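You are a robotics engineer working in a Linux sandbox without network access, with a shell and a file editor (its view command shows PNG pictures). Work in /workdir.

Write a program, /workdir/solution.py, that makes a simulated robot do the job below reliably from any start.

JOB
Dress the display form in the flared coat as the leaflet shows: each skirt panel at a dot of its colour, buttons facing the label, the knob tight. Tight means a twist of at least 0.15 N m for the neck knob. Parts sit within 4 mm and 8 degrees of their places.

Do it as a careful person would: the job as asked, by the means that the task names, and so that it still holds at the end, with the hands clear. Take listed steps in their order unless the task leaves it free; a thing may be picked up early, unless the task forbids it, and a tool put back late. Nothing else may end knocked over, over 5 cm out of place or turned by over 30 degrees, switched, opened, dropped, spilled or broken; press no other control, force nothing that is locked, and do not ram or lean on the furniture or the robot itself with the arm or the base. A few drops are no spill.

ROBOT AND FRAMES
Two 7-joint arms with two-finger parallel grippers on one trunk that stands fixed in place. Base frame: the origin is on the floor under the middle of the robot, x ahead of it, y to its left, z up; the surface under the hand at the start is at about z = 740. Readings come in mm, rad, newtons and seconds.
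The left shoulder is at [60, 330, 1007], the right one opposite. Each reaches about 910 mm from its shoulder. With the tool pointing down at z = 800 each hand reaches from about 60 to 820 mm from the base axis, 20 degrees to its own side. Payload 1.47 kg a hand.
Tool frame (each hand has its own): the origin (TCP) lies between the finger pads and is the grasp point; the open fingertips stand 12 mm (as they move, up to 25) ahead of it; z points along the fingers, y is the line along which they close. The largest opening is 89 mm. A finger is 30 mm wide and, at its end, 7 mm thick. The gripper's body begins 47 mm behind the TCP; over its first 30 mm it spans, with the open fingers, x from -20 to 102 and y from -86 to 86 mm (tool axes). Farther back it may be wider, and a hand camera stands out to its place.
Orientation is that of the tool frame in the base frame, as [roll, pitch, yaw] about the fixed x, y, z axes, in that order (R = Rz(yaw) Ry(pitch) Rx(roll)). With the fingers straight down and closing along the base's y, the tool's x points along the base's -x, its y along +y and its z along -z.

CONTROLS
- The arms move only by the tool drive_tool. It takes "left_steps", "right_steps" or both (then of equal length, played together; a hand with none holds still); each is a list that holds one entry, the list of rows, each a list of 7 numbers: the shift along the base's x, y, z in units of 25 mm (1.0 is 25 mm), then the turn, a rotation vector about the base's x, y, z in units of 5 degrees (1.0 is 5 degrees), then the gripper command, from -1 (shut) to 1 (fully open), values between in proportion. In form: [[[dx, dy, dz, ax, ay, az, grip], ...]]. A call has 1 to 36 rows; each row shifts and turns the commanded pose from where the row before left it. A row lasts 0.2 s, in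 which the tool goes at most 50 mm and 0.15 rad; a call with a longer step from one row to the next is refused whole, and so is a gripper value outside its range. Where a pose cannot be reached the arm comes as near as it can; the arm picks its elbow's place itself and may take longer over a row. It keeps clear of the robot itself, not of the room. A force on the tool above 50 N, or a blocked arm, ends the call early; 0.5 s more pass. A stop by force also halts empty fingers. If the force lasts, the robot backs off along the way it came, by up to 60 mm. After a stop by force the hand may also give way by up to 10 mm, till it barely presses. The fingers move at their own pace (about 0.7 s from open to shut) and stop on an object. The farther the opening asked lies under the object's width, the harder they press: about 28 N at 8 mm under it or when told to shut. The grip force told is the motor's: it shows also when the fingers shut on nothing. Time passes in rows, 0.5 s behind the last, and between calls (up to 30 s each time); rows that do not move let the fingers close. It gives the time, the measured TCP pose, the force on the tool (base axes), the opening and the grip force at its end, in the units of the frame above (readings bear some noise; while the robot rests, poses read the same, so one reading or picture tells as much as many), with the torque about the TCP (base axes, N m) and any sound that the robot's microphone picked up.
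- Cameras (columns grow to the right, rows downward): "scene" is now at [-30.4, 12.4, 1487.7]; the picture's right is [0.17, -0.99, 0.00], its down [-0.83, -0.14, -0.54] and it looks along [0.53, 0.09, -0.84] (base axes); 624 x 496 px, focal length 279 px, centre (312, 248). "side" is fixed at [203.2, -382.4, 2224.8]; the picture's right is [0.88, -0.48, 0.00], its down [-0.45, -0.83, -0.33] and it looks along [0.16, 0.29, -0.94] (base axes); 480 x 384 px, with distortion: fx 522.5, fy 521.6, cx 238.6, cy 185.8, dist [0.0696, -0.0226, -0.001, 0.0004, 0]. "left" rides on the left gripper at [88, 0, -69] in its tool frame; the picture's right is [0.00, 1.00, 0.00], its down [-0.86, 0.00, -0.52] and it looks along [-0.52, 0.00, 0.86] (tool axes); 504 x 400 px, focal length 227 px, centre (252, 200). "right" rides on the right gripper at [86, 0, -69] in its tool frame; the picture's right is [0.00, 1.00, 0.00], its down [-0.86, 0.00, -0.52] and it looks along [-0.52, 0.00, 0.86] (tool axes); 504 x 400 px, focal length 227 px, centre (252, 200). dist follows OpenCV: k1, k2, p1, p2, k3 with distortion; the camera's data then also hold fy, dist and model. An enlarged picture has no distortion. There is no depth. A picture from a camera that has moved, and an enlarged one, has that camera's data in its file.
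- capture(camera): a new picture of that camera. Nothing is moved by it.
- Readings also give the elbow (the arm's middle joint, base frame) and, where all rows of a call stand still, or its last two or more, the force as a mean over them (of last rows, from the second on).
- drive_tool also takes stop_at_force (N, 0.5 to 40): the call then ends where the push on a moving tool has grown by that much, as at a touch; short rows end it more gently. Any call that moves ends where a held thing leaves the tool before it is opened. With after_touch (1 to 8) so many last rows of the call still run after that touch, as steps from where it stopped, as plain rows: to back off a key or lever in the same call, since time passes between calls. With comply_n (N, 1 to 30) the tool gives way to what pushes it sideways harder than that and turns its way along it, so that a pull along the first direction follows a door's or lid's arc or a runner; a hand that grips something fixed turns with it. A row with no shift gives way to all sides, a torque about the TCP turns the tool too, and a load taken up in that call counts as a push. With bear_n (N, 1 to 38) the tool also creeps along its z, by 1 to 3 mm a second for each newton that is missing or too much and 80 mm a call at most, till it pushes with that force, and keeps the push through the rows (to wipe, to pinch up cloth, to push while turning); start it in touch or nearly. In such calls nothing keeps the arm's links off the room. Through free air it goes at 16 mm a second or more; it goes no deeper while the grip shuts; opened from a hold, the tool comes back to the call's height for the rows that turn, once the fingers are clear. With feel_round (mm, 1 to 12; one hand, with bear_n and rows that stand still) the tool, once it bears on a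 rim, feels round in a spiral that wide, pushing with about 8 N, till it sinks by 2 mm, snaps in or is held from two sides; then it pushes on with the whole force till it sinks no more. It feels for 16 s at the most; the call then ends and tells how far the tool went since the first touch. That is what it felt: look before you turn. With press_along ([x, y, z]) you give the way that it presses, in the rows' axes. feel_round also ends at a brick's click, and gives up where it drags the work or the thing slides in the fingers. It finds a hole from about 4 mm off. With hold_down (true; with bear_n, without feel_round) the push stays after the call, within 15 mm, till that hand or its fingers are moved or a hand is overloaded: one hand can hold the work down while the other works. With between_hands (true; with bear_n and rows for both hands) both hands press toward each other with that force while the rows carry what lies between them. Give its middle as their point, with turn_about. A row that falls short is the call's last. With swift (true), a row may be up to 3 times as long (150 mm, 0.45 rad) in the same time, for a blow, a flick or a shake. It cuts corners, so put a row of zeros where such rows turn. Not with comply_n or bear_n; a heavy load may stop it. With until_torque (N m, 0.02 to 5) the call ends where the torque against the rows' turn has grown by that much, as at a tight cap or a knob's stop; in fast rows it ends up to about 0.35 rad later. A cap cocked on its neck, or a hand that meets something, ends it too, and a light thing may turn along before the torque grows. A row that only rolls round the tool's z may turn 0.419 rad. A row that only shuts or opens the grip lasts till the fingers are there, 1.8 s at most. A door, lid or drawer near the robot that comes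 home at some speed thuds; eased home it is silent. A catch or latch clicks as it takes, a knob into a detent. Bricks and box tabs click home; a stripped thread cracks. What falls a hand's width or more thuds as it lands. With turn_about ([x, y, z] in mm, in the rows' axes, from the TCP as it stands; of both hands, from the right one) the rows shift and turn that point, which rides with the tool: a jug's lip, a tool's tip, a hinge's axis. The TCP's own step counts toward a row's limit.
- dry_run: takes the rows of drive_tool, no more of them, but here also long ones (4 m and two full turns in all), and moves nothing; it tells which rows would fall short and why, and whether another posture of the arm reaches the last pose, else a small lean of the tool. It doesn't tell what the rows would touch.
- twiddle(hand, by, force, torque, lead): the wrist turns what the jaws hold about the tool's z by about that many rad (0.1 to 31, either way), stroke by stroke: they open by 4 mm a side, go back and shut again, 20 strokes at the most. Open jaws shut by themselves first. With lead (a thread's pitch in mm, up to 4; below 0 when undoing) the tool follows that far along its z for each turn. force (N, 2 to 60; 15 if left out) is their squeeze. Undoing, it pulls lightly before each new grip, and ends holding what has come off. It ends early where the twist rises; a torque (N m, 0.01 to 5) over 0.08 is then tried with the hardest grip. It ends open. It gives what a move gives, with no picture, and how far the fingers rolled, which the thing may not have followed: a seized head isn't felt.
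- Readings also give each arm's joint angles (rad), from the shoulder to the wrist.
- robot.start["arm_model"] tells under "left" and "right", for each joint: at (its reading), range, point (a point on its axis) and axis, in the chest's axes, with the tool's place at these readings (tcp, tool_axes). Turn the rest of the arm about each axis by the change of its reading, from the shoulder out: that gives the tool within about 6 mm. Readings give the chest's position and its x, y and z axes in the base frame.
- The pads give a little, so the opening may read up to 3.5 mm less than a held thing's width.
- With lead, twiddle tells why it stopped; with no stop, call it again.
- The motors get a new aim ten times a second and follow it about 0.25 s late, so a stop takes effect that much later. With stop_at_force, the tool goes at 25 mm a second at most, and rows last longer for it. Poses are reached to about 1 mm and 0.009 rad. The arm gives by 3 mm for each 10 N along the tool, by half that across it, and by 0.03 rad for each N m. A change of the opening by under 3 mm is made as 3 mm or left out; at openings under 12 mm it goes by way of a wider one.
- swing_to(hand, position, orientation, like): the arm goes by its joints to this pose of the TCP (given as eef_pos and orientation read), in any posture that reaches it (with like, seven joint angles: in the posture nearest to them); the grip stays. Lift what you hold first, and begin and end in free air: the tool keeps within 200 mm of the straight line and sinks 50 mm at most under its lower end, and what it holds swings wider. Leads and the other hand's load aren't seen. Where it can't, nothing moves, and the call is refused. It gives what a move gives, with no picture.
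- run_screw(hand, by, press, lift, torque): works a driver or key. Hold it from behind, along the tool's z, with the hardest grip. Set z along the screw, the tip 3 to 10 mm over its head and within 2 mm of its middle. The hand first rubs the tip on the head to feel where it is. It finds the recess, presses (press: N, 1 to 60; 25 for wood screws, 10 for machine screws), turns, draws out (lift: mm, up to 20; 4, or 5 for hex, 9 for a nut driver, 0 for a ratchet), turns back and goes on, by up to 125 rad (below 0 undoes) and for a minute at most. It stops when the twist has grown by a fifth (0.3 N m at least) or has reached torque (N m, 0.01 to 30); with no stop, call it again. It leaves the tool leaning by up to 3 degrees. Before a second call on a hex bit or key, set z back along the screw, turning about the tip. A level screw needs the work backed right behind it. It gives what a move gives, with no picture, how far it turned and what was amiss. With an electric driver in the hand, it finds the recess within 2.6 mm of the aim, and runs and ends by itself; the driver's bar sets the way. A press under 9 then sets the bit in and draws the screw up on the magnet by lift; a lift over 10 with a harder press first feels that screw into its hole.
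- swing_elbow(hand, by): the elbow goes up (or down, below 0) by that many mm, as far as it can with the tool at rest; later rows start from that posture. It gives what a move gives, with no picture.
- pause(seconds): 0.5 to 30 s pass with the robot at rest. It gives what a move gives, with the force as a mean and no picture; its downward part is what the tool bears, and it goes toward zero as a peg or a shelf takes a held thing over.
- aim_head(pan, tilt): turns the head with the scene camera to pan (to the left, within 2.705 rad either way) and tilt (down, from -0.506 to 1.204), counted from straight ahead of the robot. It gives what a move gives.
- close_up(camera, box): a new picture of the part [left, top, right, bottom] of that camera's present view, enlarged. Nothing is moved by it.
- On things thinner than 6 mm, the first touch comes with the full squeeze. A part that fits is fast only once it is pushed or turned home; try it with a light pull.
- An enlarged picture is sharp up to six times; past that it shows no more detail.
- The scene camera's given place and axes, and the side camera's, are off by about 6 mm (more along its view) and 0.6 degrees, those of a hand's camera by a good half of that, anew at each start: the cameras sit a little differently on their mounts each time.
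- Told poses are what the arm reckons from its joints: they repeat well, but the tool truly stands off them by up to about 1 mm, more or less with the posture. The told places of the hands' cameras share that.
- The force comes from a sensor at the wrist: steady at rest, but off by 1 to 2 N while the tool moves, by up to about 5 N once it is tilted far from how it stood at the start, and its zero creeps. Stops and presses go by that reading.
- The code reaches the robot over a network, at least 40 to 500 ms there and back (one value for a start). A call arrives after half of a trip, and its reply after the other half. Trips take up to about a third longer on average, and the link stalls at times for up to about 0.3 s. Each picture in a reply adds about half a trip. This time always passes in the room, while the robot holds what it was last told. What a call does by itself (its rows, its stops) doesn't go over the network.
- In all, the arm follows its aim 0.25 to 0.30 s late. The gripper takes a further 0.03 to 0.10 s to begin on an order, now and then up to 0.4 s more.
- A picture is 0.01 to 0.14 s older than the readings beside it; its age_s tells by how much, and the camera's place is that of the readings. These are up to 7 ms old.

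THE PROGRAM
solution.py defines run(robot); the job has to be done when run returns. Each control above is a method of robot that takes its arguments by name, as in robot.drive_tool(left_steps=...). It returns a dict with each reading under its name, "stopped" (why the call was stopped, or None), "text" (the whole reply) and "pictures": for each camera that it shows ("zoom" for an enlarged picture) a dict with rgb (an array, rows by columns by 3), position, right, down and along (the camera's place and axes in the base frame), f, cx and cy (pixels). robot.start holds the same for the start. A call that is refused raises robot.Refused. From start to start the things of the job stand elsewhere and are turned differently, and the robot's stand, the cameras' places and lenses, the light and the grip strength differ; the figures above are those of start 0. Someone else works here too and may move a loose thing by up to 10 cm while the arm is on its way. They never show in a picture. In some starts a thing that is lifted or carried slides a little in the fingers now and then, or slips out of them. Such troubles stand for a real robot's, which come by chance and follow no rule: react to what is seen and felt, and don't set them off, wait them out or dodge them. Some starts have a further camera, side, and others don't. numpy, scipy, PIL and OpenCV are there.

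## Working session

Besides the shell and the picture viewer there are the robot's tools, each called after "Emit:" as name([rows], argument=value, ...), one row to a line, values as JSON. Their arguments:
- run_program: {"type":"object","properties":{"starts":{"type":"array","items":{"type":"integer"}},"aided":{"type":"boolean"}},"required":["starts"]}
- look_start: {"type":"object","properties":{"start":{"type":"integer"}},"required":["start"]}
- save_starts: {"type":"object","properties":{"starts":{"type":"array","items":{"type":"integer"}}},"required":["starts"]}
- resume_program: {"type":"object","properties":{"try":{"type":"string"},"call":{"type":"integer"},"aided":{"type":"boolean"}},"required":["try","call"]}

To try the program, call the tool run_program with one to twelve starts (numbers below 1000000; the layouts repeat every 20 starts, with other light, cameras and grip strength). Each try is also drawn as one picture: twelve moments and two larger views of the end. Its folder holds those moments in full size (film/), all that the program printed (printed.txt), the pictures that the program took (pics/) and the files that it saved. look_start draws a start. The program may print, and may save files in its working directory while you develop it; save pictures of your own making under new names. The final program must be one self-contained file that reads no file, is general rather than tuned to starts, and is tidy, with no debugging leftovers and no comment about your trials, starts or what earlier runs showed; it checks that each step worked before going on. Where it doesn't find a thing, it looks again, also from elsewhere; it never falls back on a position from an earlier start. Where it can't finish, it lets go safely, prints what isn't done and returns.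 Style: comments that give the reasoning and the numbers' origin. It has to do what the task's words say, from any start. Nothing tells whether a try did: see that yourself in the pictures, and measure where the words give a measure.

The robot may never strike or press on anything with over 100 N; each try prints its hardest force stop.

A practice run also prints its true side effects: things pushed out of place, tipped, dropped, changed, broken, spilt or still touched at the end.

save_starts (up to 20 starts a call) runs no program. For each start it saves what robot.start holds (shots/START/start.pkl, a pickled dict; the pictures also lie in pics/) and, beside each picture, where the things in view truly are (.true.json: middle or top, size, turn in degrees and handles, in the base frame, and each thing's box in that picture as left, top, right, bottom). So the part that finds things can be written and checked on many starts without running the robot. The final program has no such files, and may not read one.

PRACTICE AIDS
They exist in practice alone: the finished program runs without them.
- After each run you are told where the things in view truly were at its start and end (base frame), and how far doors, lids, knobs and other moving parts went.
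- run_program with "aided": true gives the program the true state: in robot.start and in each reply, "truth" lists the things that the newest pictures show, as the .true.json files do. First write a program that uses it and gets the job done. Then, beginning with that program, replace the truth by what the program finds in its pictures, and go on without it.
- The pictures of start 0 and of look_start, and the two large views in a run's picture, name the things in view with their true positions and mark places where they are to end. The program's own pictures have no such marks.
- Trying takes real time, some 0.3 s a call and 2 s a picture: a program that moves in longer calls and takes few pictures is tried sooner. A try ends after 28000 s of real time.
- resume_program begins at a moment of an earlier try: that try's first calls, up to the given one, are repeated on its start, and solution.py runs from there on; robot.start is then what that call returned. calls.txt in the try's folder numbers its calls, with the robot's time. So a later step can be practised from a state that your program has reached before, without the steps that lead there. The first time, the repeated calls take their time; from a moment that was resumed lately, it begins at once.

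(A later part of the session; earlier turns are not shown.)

View /tmp/ov0.png

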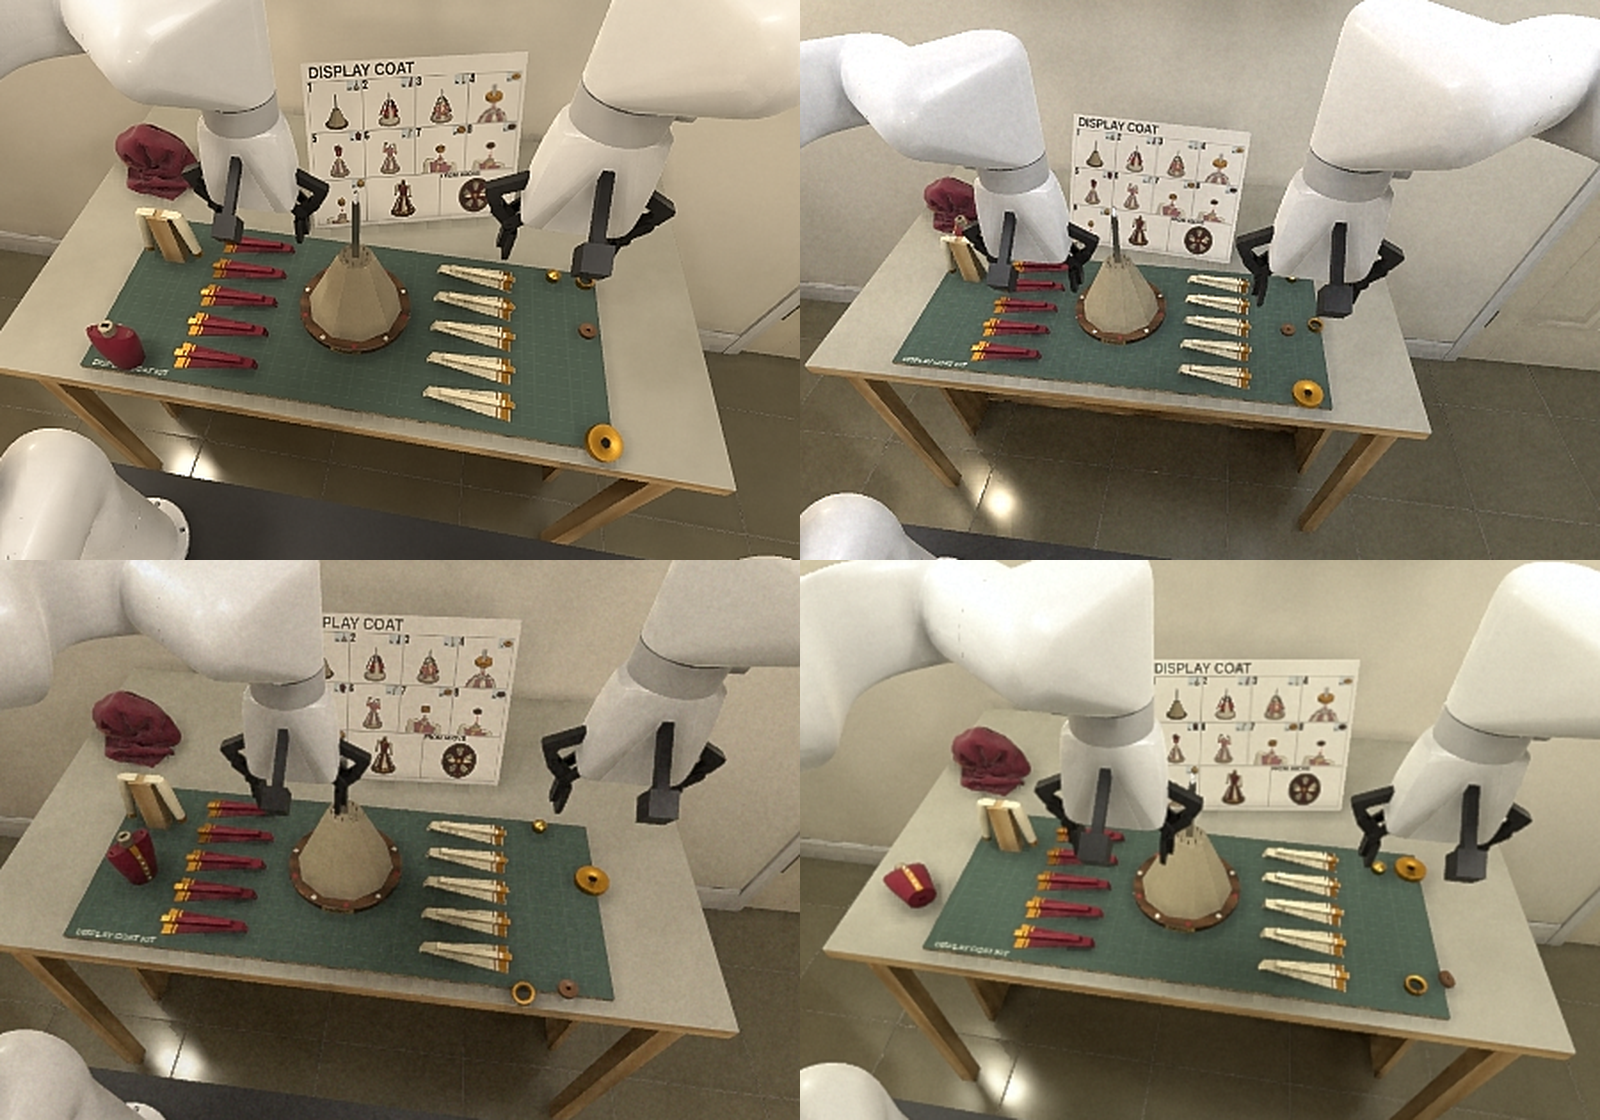

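View /tmp/ov4.png

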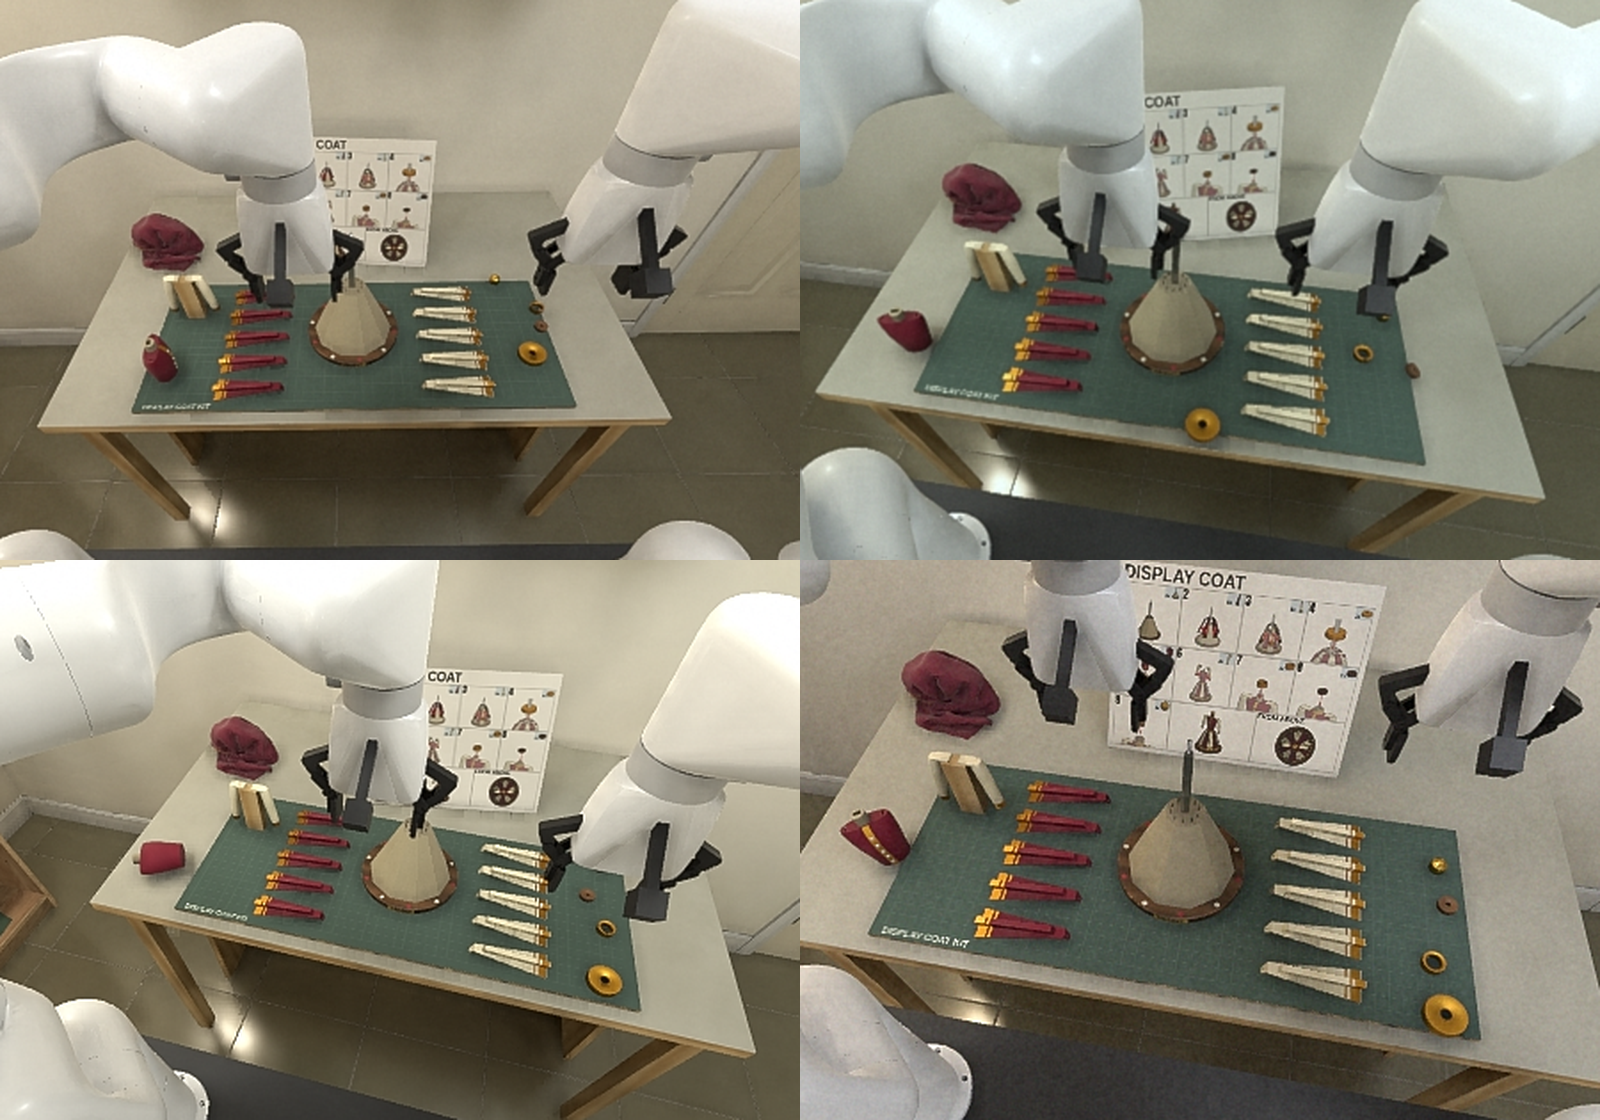

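View /tmp/ov12.png

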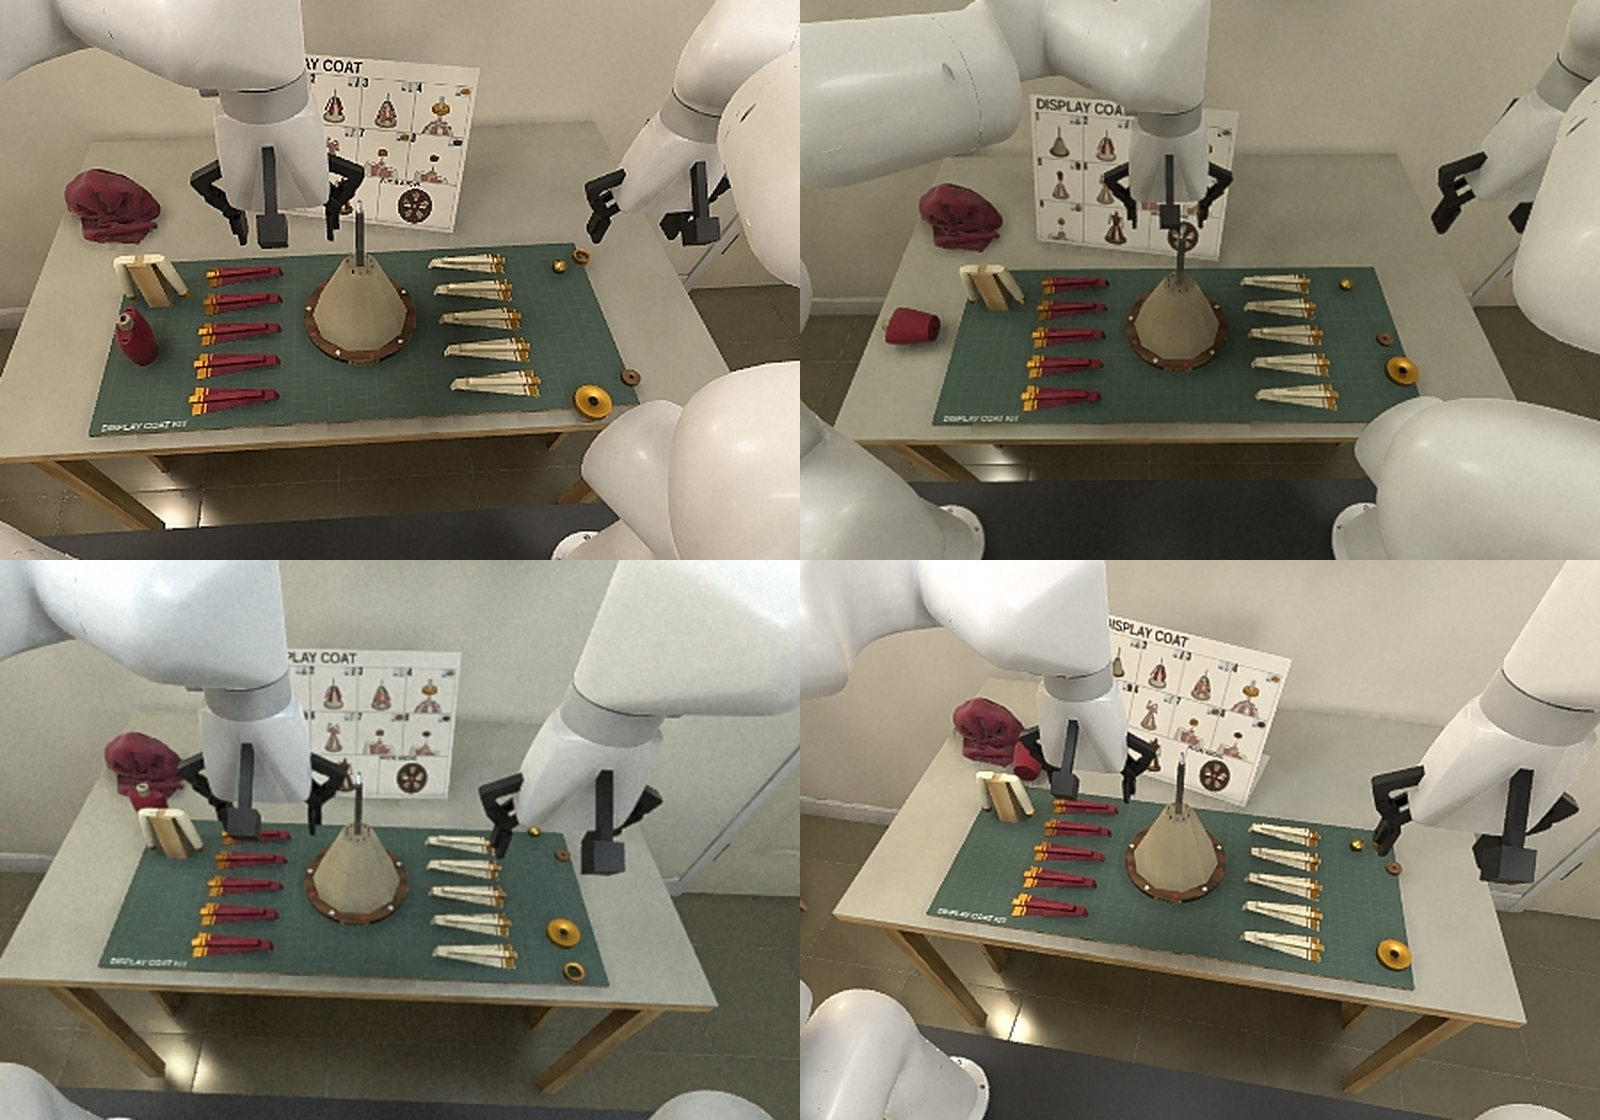

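```bash
mkdir -p /workdir/dev; cd /workdir; cat > dev/base.py <<'E'
import numpy as np, cv2, os, pickle, json, time
from scipy.spatial.transform import Rotation as Rot
from PIL import Image
def Rm(r,h): return Rot.from_euler('xyz',r[h+'_orientation']).as_matrix()
def frame(z,x):
    z=np.array(z,float);z/=np.linalg.norm(z);x=np.array(x,float);x=x-z*(x@z);x/=np.linalg.norm(x)
    return np.column_stack([x,np.cross(z,x),z])
class B:
    def __init__(s,robot):
        s.rb=robot;s.r=dict(robot.start);s.g={'left':1.,'right':1.};s.n=0
    def upd(s,r):
        s.r.update(r);return r
    def pos(s,h): return np.array(s.r[h+'_eef_pos'],float)
    def R(s,h): return Rm(s.r,h)
    def rows(s,h,p,R,g=None,v=40,w=0.13,p0=None,R0=None):
        p0=s.pos(h) if p0 is None else p0;R0=s.R(h) if R0 is None else R0
        R=R0 if R is None else R
        d=np.array(p,float)-p0;rv=Rot.from_matrix(R@R0.T).as_rotvec()
        n=int(max(1,np.ceil(np.linalg.norm(d)/v),np.ceil(np.linalg.norm(rv)/w)))
        g=s.g[h] if g is None else g
        return [[*map(float,d/n/25),*map(float,np.degrees(rv)/n/5),float(g)]]*n
    def go(s,h,p,R=None,g=None,v=40,w=0.13,**k):
        rows=s.rows(h,p,R,g,v,w)
        if g is not None:s.g[h]=g
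        for i in range(0,len(rows),36):
            r=s.upd(s.rb.drive_tool(**{h+'_steps':[rows[i:i+36]]},**k))
            if r['stopped']:break
        print('go',h,np.round(p,1),'->',s.pos(h),'F',r[h+'_contact_force'],'w',r[h+'_width'],r['stopped'],'q',r[h+'_joint angles'])
        return r
    def grip(s,h,w):
        g=float(np.clip(w/89*2-1,-1,1));s.g[h]=g
        r=s.upd(s.rb.drive_tool(**{h+'_steps':[[[0,0,0,0,0,0,g]]]}))
        print('grip',h,w,'->',r[h+'_width'],r[h+'_grasp_force'],r[h+'_contact_force']);return r
    def save(s,p,name):
        Image.fromarray(p['rgb']).save(name+'.png')
        pickle.dump(p,open(name+'.pkl','wb'))
    def cap(s,cam,name,box=None):
        r=s.rb.capture(camera=cam) if box is None else s.rb.close_up(camera=cam,box=[int(b) for b in box])
        p=r['pictures'][cam if box is None else 'zoom'];s.save(p,name);return p
    def look(s,h,target,dist,along,xdir):
        # camera at target - dist*along
        along=np.array(along,float);along/=np.linalg.norm(along)
        C=frame(along,xdir)
        a=np.arcsin(0.5176)
        R=C@Rot.from_euler('y',a).as_matrix()
        p=np.array(target)-dist*along-R@np.array([87,0,-69.])
        return p,R
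def proj(p,X):
    d=np.array(X,float)-p['position']
    z=d@p['along'];return np.stack([p['cx']+p['f']*(d@p['right'])/z,p['cy']+p['f']*(d@p['down'])/z],-1)
E
cat dev/base.py > solution.py; cat >> solution.py <<'E'
def run(robot):
    print(os.getcwd(),os.listdir('.'),os.path.exists('/workdir/dev'))
    print(json.dumps(robot.start.get('truth'))[:300])
    b=B(robot)
    D=frame([0,0,-1],[-1,0,0])
    r=b.go('left',[330,400,1100],D)
    print(r['text'],r.keys(),r['pictures'].keys())
    b.go('right',[330,-300,1100],D)
    p=b.cap('scene','s0')
    p=b.cap('scene','leaf',[275,80,415,192]); print({k:(v if k!='rgb' else v.shape) for k,v in p.items()})
    for i,bx in enumerate([[280,95,345,147],[345,95,410,147],[280,135,345,187],[345,135,410,187]]): b.cap('scene',f'leaf{i}',bx)
    b.cap('scene','form',[262,160,362,270])
E
```

```text
(no output)
```

Emit:
run_program(starts=[0], aided=true)

```text
start 0: the program ran to its end; ended at 6 s after 9 calls; force stops 0; side effects: none; picture: runs/002_start0/film.png
truly, at the start (base frame, mm): skirt panel middle [358.0, 323.0, 755.0], turned 180.0 degrees; skirt panel middle [424.0, 323.0, 755.0], turned 180.0 degrees; skirt panel middle [490.0, 323.0, 755.0], turned 180.0 degrees; skirt panel middle [556.0, 323.0, 755.0], turned 180.0 degrees; skirt panel middle [622.0, 323.0, 755.0], turned 180.0 degrees; skirt panel middle [358.0, -103.0, 755.0], turned 0.0 degrees; skirt panel middle [424.0, -103.0, 755.0], turned 0.0 degrees; skirt panel middle [490.0, -103.0, 755.0], turned 0.0 degrees; skirt panel middle [556.0, -103.0, 755.0], turned 0.0 degrees; skirt panel middle [622.0, -103.0, 755.0], turned 0.0 degrees; coat sleeve middle [570.0, 507.0, 816.0], turned 90.0 degrees; coat sleeve middle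 [570.0, 443.0, 816.0], turned -90.0 degrees; waist belt middle [320.0, -313.0, 754.0], turned -35.0 degrees; coat bodice middle [337.0, 472.0, 799.0], turned 92.0 degrees; stand collar middle [644.0, -308.0, 755.0], turned -28.0 degrees; neck disc middle [530.0, -305.0, 753.0], turned -5.0 degrees
truly, at the end (base frame, mm): skirt panel middle [358.0, 323.0, 755.0], turned 180.0 degrees; skirt panel middle [424.0, 323.0, 755.0], turned 180.0 degrees; skirt panel middle [490.0, 323.0, 755.0], turned 180.0 degrees; skirt panel middle [556.0, 323.0, 755.0], turned 180.0 degrees; skirt panel middle [622.0, 323.0, 755.0], turned 180.0 degrees; skirt panel middle [358.0, -103.0, 755.0], turned 0.0 degrees; skirt panel middle [424.0, -103.0, 755.0], turned 0.0 degrees; skirt panel middle [490.0, -103.0, 755.0], turned 0.0 degrees; skirt panel middle [556.0, -103.0, 755.0], turned 0.0 degrees; skirt panel middle [622.0, -103.0, 755.0], turned 0.0 degrees; coat sleeve middle [570.0, 507.0, 816.0], turned 90.0 degrees; coat sleeve middle [570.0, 443.0, 816.0], turned -90.0 degrees; waist belt middle [320.0, -313.0, 754.0], turned -35.0 degrees; coat bodice middle [337.0, 472.0, 799.0], turned 92.0 degrees; stand collar middle [644.0, -308.0, 755.0], turned -28.0 degrees; neck disc middle [530.0, -305.0, 753.0], turned -5.0 degrees
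/workdir/runs/002_start0 ['.link', 'solution.py', 'printed.txt', 'pics'] True
[{"name": "skirt panel", "centre": [358.0, 323.0, 755.0], "size": [50.0, 76.0, 123.0], "yaw": 180.0, "tilt": 62, "foot_top_z": [692.0, 817.0]}, {"name": "skirt panel", "centre": [424.0, 323.0, 755.0], "size": [50.0, 76.0, 123.0], "yaw": 180.0, "tilt": 62, "foot_top_z": [692.0, 817.0]}, {"name": "ski
go left [ 330  400 1100] -> [ 329.8  399.8 1100.1] F [0.3, 0.2, -0.2] w 88.7 None q [1.082, -1.08, -0.656, 2.18, -0.6, 1.874, -2.613]
time: 1.8
left_eef_pos: [329.8, 399.8, 1100.1]
left_orientation: [-3.14, 0.004, 3.142]
left_contact_force: [0.3, 0.2, -0.2]
left_wrist_torque: [-0.03, 0.03, 0.0]
left_width: 88.7
left_grasp_force: 0.0
left_joint angles: [1.082, -1.08, -0.656, 2.18, -0.6, 1.874, -2.613]
left_elbow: [-23.9, 555.9, 1182.1]
right_eef_pos: [371.4, -124.5, 1098.4]
right_orientation: [3.141, 0.0, -3.141]
right_contact_force: [-0.6, -0.3, 0.2]
right_wrist_torque: [0.05, -0.09, 0.0]
right_width: 88.7
right_grasp_force: 0.0
right_joint angles: [1.018, -0.377, -0.346, 2.012, -0.126, 1.487, -2.435]
right_elbow: [43.2, -392.0, 1298.0]
left joints allow a turn about the tool's z of: [1.222, -6.283]
chest position: [0.0, -0.2, 1007.0]
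chest axes: [[1.0, 0.0001, 0.0], [-0.0001, 1.0, 0.0001], [0.0, -0.0001, 1.0]]
head pan, tilt: [0.171, 1.002] dict_keys(['stopped', 'text', 'time', 'left_eef_pos', 'left_orientation', 'left_contact_force', 'left_wrist_torque', 'left_width', 'left_grasp_force', 'left_joint angles', 'left_elbow', 'right_eef_pos', 'right_orientation', 'right_contact_force', 'right_wrist_torque', 'right_width', 'right_grasp_force', 'right_joint angles', 'right_elbow', "left joints allow a turn about the tool's z of", 'chest position', 'chest axes', 'head pan, tilt', 'truth', 'pictures']) dict_keys([])
go right [ 330 -300 1100] -> [ 329.9 -300.3 1099.7] F [-0.3, -0.4, 0.7] w 88.7 None q [0.848, -0.806, -0.44, 2.238, -0.312, 1.655, -2.635]
{'position': array([ -30.4,   12.3, 1487.7]), 'right': array([ 0.1695, -0.9855,  0.    ]), 'down': array([-0.8303, -0.1428, -0.5388]), 'along': array([ 0.531 ,  0.0913, -0.8425]), 'f': 1235.4, 'cx': 165.9, 'cy': 744.0, 'age_s': 0.052, 'rgb': (496, 624, 3)}
```

```bash
cd /workdir/runs/002_start0; ls . pics film; cat calls.txt; cat > /workdir/dev/mont.py <<'E'
import sys
from PIL import Image, ImageDraw
# mont.py out cols scale files...
out=sys.argv[1];c=int(sys.argv[2]);s=float(sys.argv[3]);fs=sys.argv[4:]
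ims=[Image.open(f).convert('RGB') for f in fs]
ims=[i.resize((int(i.width*s),int(i.height*s)),Image.LANCZOS) for i in ims]
w=max(i.width for i in ims);h=max(i.height for i in ims)
W=Image.new('RGB',(w*c,h*((len(ims)+c-1)//c)))
for k,i in enumerate(ims):
    ImageDraw.Draw(i).text((3,3),fs[k].split('/')[-1],fill=(0,255,255))
    W.paste(i,((k%c)*w,(k//c)*h))
W.save(out)
E
python3 /workdir/dev/mont.py /tmp/a.png 3 1 leaf.png leaf0.png leaf1.png form.png leaf2.png leaf3.png
```

```text
.:
calls.txt
film
film.png
form.pkl
form.png
leaf.pkl
leaf.png
leaf0.pkl
leaf0.png
leaf1.pkl
leaf1.png
leaf2.pkl
leaf2.png
leaf3.pkl
leaf3.png
pics
printed.txt
s0.pkl
s0.png
solution.py

film:
00_0s.png
01_0s.png
02_0s.png
03_4s.png
04_4s.png
05_4s.png
06_4s.png
07_4s.png
08_4s.png
09_6s.png
10_6s.png
11_6s.png

pics:
000_left.json
000_left.png
000_right.json
000_right.png
000_scene.json
000_scene.png
000_side.json
000_side.png
003_scene.json
003_scene.png
004_zoom.json
004_zoom.png
005_zoom.json
005_zoom.png
006_zoom.json
006_zoom.png
007_zoom.json
007_zoom.png
008_zoom.json
008_zoom.png
009_zoom.json
009_zoom.png
1 1.8 s drive_tool
2 3.4 s drive_tool
3 3.5 s capture
4 3.8 s close_up
5 4.2 s close_up
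6 4.5 s close_up
7 4.9 s close_up
8 5.2 s close_up
9 5.6 s close_up
```

View /tmp/a.png

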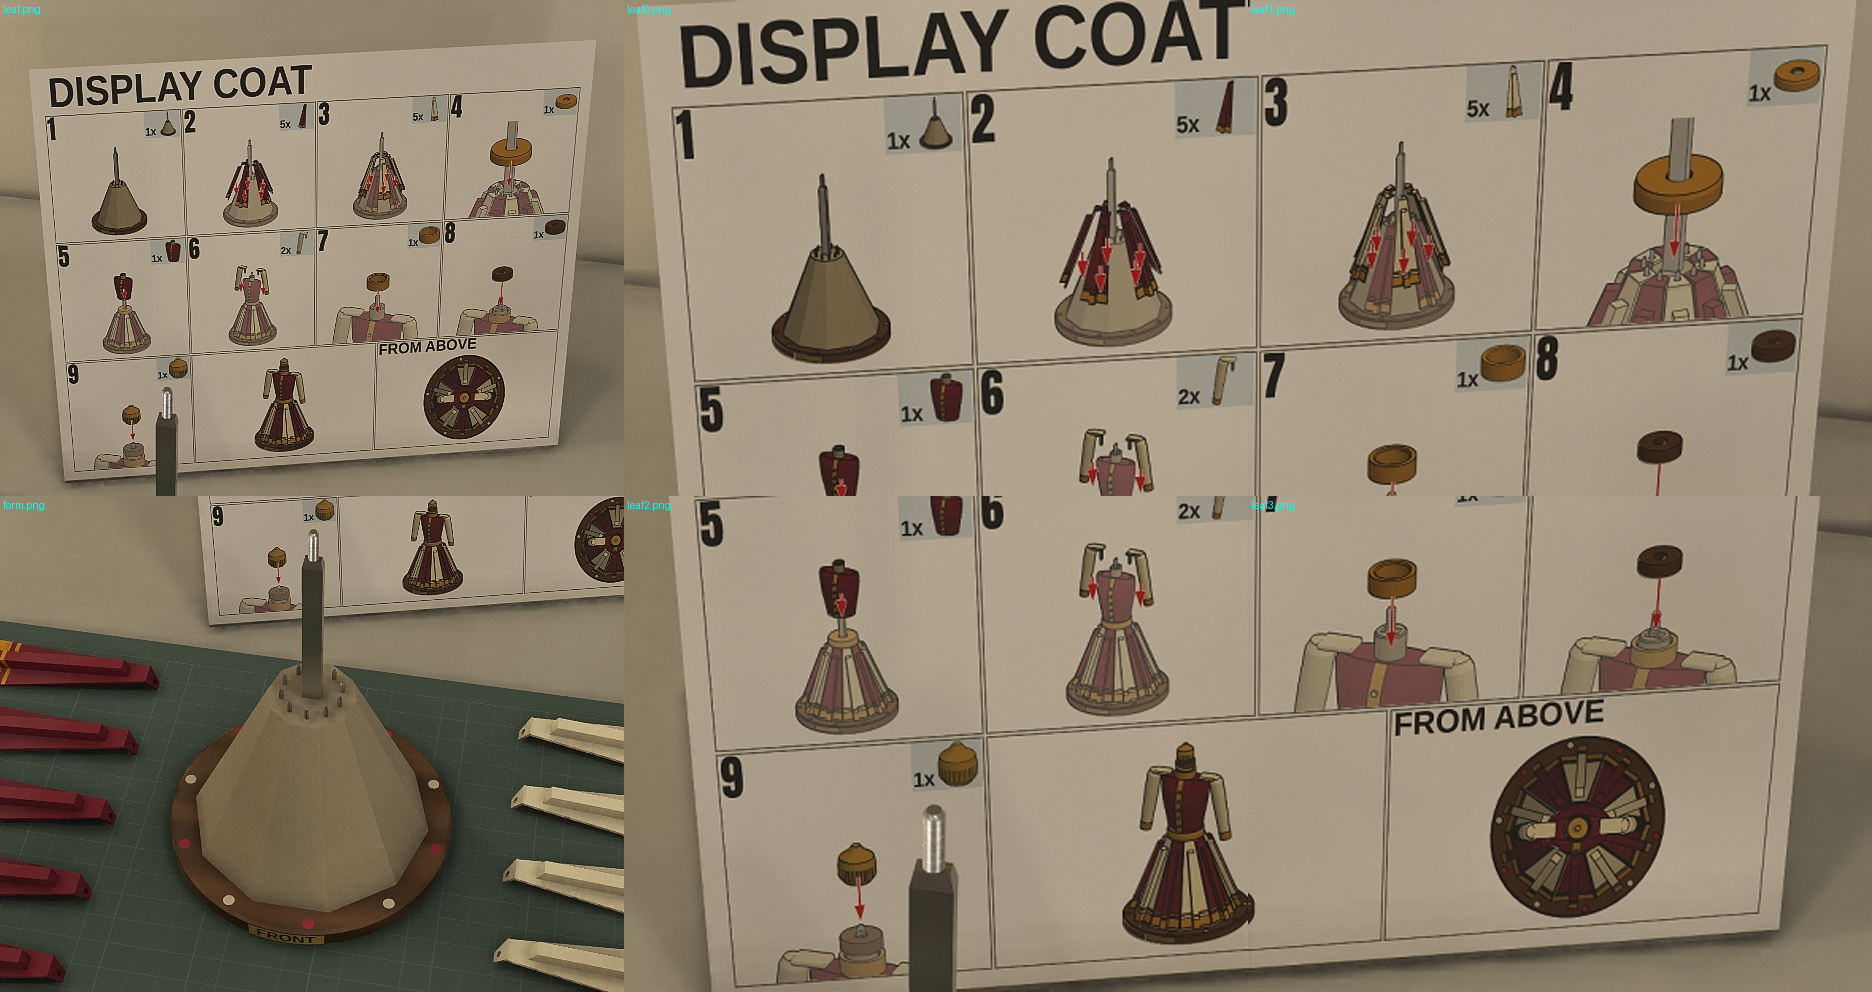

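```bash
cd /workdir; cat >> dev/base.py <<'E'
def zoom(b,cam,name,X,half,p=None):
    # close-up round a 3D point; half = half width in mm
    if cam=='scene': p=p or b.rb.start['pictures']['scene']
    else:
        R=b.R(cam);t=b.pos(cam)
        p=dict(position=t+R@np.array([87,0,-69.]),right=R@[0,1,0],down=R@[-.856,0,-.5176],along=R@[-.5176,0,.856],f=227.3,cx=252,cy=200)
    u=proj(p,X);r=p['f']*half/((np.array(X)-p['position'])@p['along'])
    W,H=2*p['cx'],2*p['cy']
    return b.cap(cam,name,[max(0,u[0]-r),max(0,u[1]-r*H/W),min(W,u[0]+r),min(H,u[1]+r*H/W)])
E
cat dev/base.py > solution.py; cat >> solution.py <<'E'
def run(robot):
    b=B(robot)
    D=frame([0,0,-1],[-1,0,0])
    b.go('left',[330,400,1100],D)
    def v(h,name,T,dist,al,xd,half):
        p,R=b.look(h,T,dist,al,xd); b.go(h,p,R); return zoom(b,h,name,T,half)
    v('right','ftop',[490,110,890],260,[0,0,-1],[-1,0,0],60)
    zoom(b,'right','fall',[490,110,760],110)
    b.cap('right','fraw')
    v('right','ptop',[490,-103,755],200,[0,0,-1],[-1,0,0],85)
    v('right','pside',[490,-103,755],200,[1,0,-1],[-1,0,0],85)
    v('right','ktop',[620,-270,755],200,[0,0,-1],[-1,0,0],60)
    v('right','kside',[620,-270,755],200,[1,0,-1],[-1,0,0],60)
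    v('right','dside',[530,-305,755],200,[1,0,-1],[-1,0,0],35)
    v('right','dtop',[530,-305,755],200,[0,0,-1],[-1,0,0],35)
    v('right','btop',[320,-313,755],200,[0,0,-1],[-1,0,0],45)
    b.go('right',[330,-300,1100],D)
    v('left','stop',[570,475,860],200,[0,0,-1],[-1,0,0],70)
    v('left','sside',[570,475,820],220,[1,0,-.8],[-1,0,0],90)
    v('left','botop',[337,472,849],200,[0,0,-1],[-1,0,0],55)
    v('left','boside',[337,472,810],220,[0.3,.7,-1],[-1,0,0],80)
    b.go('left',[330,300,1050],D)
    v('left','fside',[490,110,900],230,[1,-.5,-.6],[-1,0.5,0],70)
    zoom(b,'left','fside2',[490,110,1000],40)
    b.cap('left','fraw2')
E
```

```text
(no output)
```

Emit:
run_program(starts=[0])

```text
start 0: the program ran to its end; ended at 37 s after 33 calls; force stops 0; side effects: none; picture: runs/003_start0/film.png
truly, at the start (base frame, mm): skirt panel middle [358.0, 323.0, 755.0], turned 180.0 degrees; skirt panel middle [424.0, 323.0, 755.0], turned 180.0 degrees; skirt panel middle [490.0, 323.0, 755.0], turned 180.0 degrees; skirt panel middle [556.0, 323.0, 755.0], turned 180.0 degrees; skirt panel middle [622.0, 323.0, 755.0], turned 180.0 degrees; skirt panel middle [358.0, -103.0, 755.0], turned 0.0 degrees; skirt panel middle [424.0, -103.0, 755.0], turned 0.0 degrees; skirt panel middle [490.0, -103.0, 755.0], turned 0.0 degrees; skirt panel middle [556.0, -103.0, 755.0], turned 0.0 degrees; skirt panel middle [622.0, -103.0, 755.0], turned 0.0 degrees; coat sleeve middle [570.0, 507.0, 816.0], turned 90.0 degrees; coat sleeve middle [570.0, 443.0, 816.0], turned -90.0 degrees; waist belt middle [320.0, -313.0, 754.0], turned -35.0 degrees; coat bodice middle [337.0, 472.0, 799.0], turned 92.0 degrees; stand collar middle [644.0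, -308.0, 755.0], turned -28.0 degrees; neck disc middle [530.0, -305.0, 753.0], turned -5.0 degrees
truly, at the end (base frame, mm): skirt panel middle [358.0, 323.0, 755.0], turned 180.0 degrees; skirt panel middle [424.0, 323.0, 755.0], turned 180.0 degrees; skirt panel middle [490.0, 323.0, 755.0], turned 180.0 degrees; skirt panel middle [556.0, 323.0, 755.0], turned 180.0 degrees; skirt panel middle [622.0, 323.0, 755.0], turned 180.0 degrees; skirt panel middle [358.0, -103.0, 755.0], turned 0.0 degrees; skirt panel middle [424.0, -103.0, 755.0], turned 0.0 degrees; skirt panel middle [490.0, -103.0, 755.0], turned 0.0 degrees; skirt panel middle [556.0, -103.0, 755.0], turned 0.0 degrees; skirt panel middle [622.0, -103.0, 755.0], turned 0.0 degrees; coat sleeve middle [570.0, 507.0, 816.0], turned 90.0 degrees; coat sleeve middle [570.0, 443.0, 816.0], turned -90.0 degrees; waist belt middle [320.0, -313.0, 754.0], turned -35.0 degrees; coat bodice middle [337.0, 472.0, 799.0], turned 92.0 degrees; stand collar middle [644.0, -308.0, 755.0], turned -28.0 degrees; neck disc middle [530.0, -305.0, 753.0], turned -5.0 degrees
go left [ 330  400 1100] -> [ 329.2  399.7 1100.3] F [0.4, -0.5, -0.1] w 88.7 None q [1.082, -1.082, -0.654, 2.182, -0.6, 1.876, -2.611]
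go right [ 528.7  110.  1045.9] -> [ 486.7   48.3 1061.1] F [-0.9, 0.5, 0.6] w 88.7 None q [0.686, 0.892, -0.304, 0.435, 0.489, 2.155, -2.485]
go right [ 528.7 -103.   850.9] -> [ 528.7 -103.9  849.2] F [-0.8, 0.0, -0.4] w 88.7 None q [0.625, 0.766, -0.394, 1.323, 0.407, 1.649, -2.962]
go right [ 449.5 -103.   850.2] -> [ 449.7 -102.7  850.3] F [0.1, -0.5, 0.6] w 88.7 None q [1.126, 0.016, -0.567, 2.464, -0.276, 0.475, -2.347]
go right [ 658.7 -270.   850.9] -> [ 645.8 -261.6  850. ] F [-0.8, 0.3, -0.8] w 88.7 None q [0.105, 1.257, -0.052, 0.38, 0.098, 2.009, -3.047]
go right [ 579.5 -270.   850.2] -> [ 580.2 -268.6  851. ] F [0.1, -0.6, 0.7] w 88.7 None q [0.061, 0.204, 0.061, 2.232, -0.084, 0.468, -2.95]
go right [ 489.5 -305.   850.2] -> [ 489.1 -305.6  850. ] F [0.4, -0.6, 1.0] w 88.7 None q [0.012, -0.066, 0.047, 2.581, -0.044, 0.386, -3.042]
go right [ 568.7 -305.   850.9] -> [ 569.  -305.   850.7] F [-0.7, 0.4, -0.2] w 88.7 None q [-0.12, 0.737, 0.229, 1.328, -0.098, 1.637, -3.03]
go right [ 358.7 -313.   850.9] -> [ 358.9 -312.5  850.3] F [-1.0, 0.4, -0.2] w 88.7 None q [-0.723, 0.082, 0.775, 2.325, -0.028, 1.299, -3.061]
go right [ 330 -300 1100] -> [ 330.2 -300.4 1100.5] F [-0.3, 0.2, -0.1] w 88.7 None q [-1.813, 1.025, 2.519, 2.201, -0.538, 1.827, -2.321]
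go left [608.7 475.  955.9] -> [596.3 471.6 963.1] F [0.0, -0.1, -0.2] w 88.7 None q [2.602, -1.155, -1.824, 0.604, -1.091, 2.293, -3.063]
go left [503.7 475.  922.7] -> [503.5 475.2 922.4] F [0.3, -0.1, 0.2] w 88.7 None q [1.292, -1.422, -1.257, 2.337, -1.426, 1.386, -2.604]
go left [375.7 472.  944.9] -> [375.8 470.8 945.2] F [-0.4, -0.6, 0.1] w 88.7 None q [1.545, -1.089, -1.353, 1.965, -0.803, 2.056, -2.662]
go left [346.9 402.1 909.8] -> [346.6 403.  909.1] F [0.0, -0.4, -0.4] w 88.7 None q [1.616, -0.862, -1.241, 2.41, -0.984, 1.908, -2.155]
go left [ 330  300 1050] -> [ 329.8  299.4 1050.7] F [-0.3, -0.5, -0.1] w 88.7 None q [1.484, -1.222, -0.709, 2.335, -0.684, 1.85, -2.171]
go left [407.1 151.4 993.7] -> [406.9 151.3 993.4] F [0.3, -0.2, 0.0] w 88.7 None q [1.71, -1.267, -0.925, 2.627, -1.278, 1.251, -2.238]
```

```bash
cd /workdir/runs/003_start0; python3 /workdir/dev/mont.py /tmp/a.png 3 1.2 ftop.png fall.png fside.png fside2.png ptop.png pside.png;  python3 /workdir/dev/mont.py /tmp/b.png 3 1.1 ktop.png kside.png dside.png btop.png stop.png sside.png botop.png boside.png fraw.png
```

```text
(no output)
```

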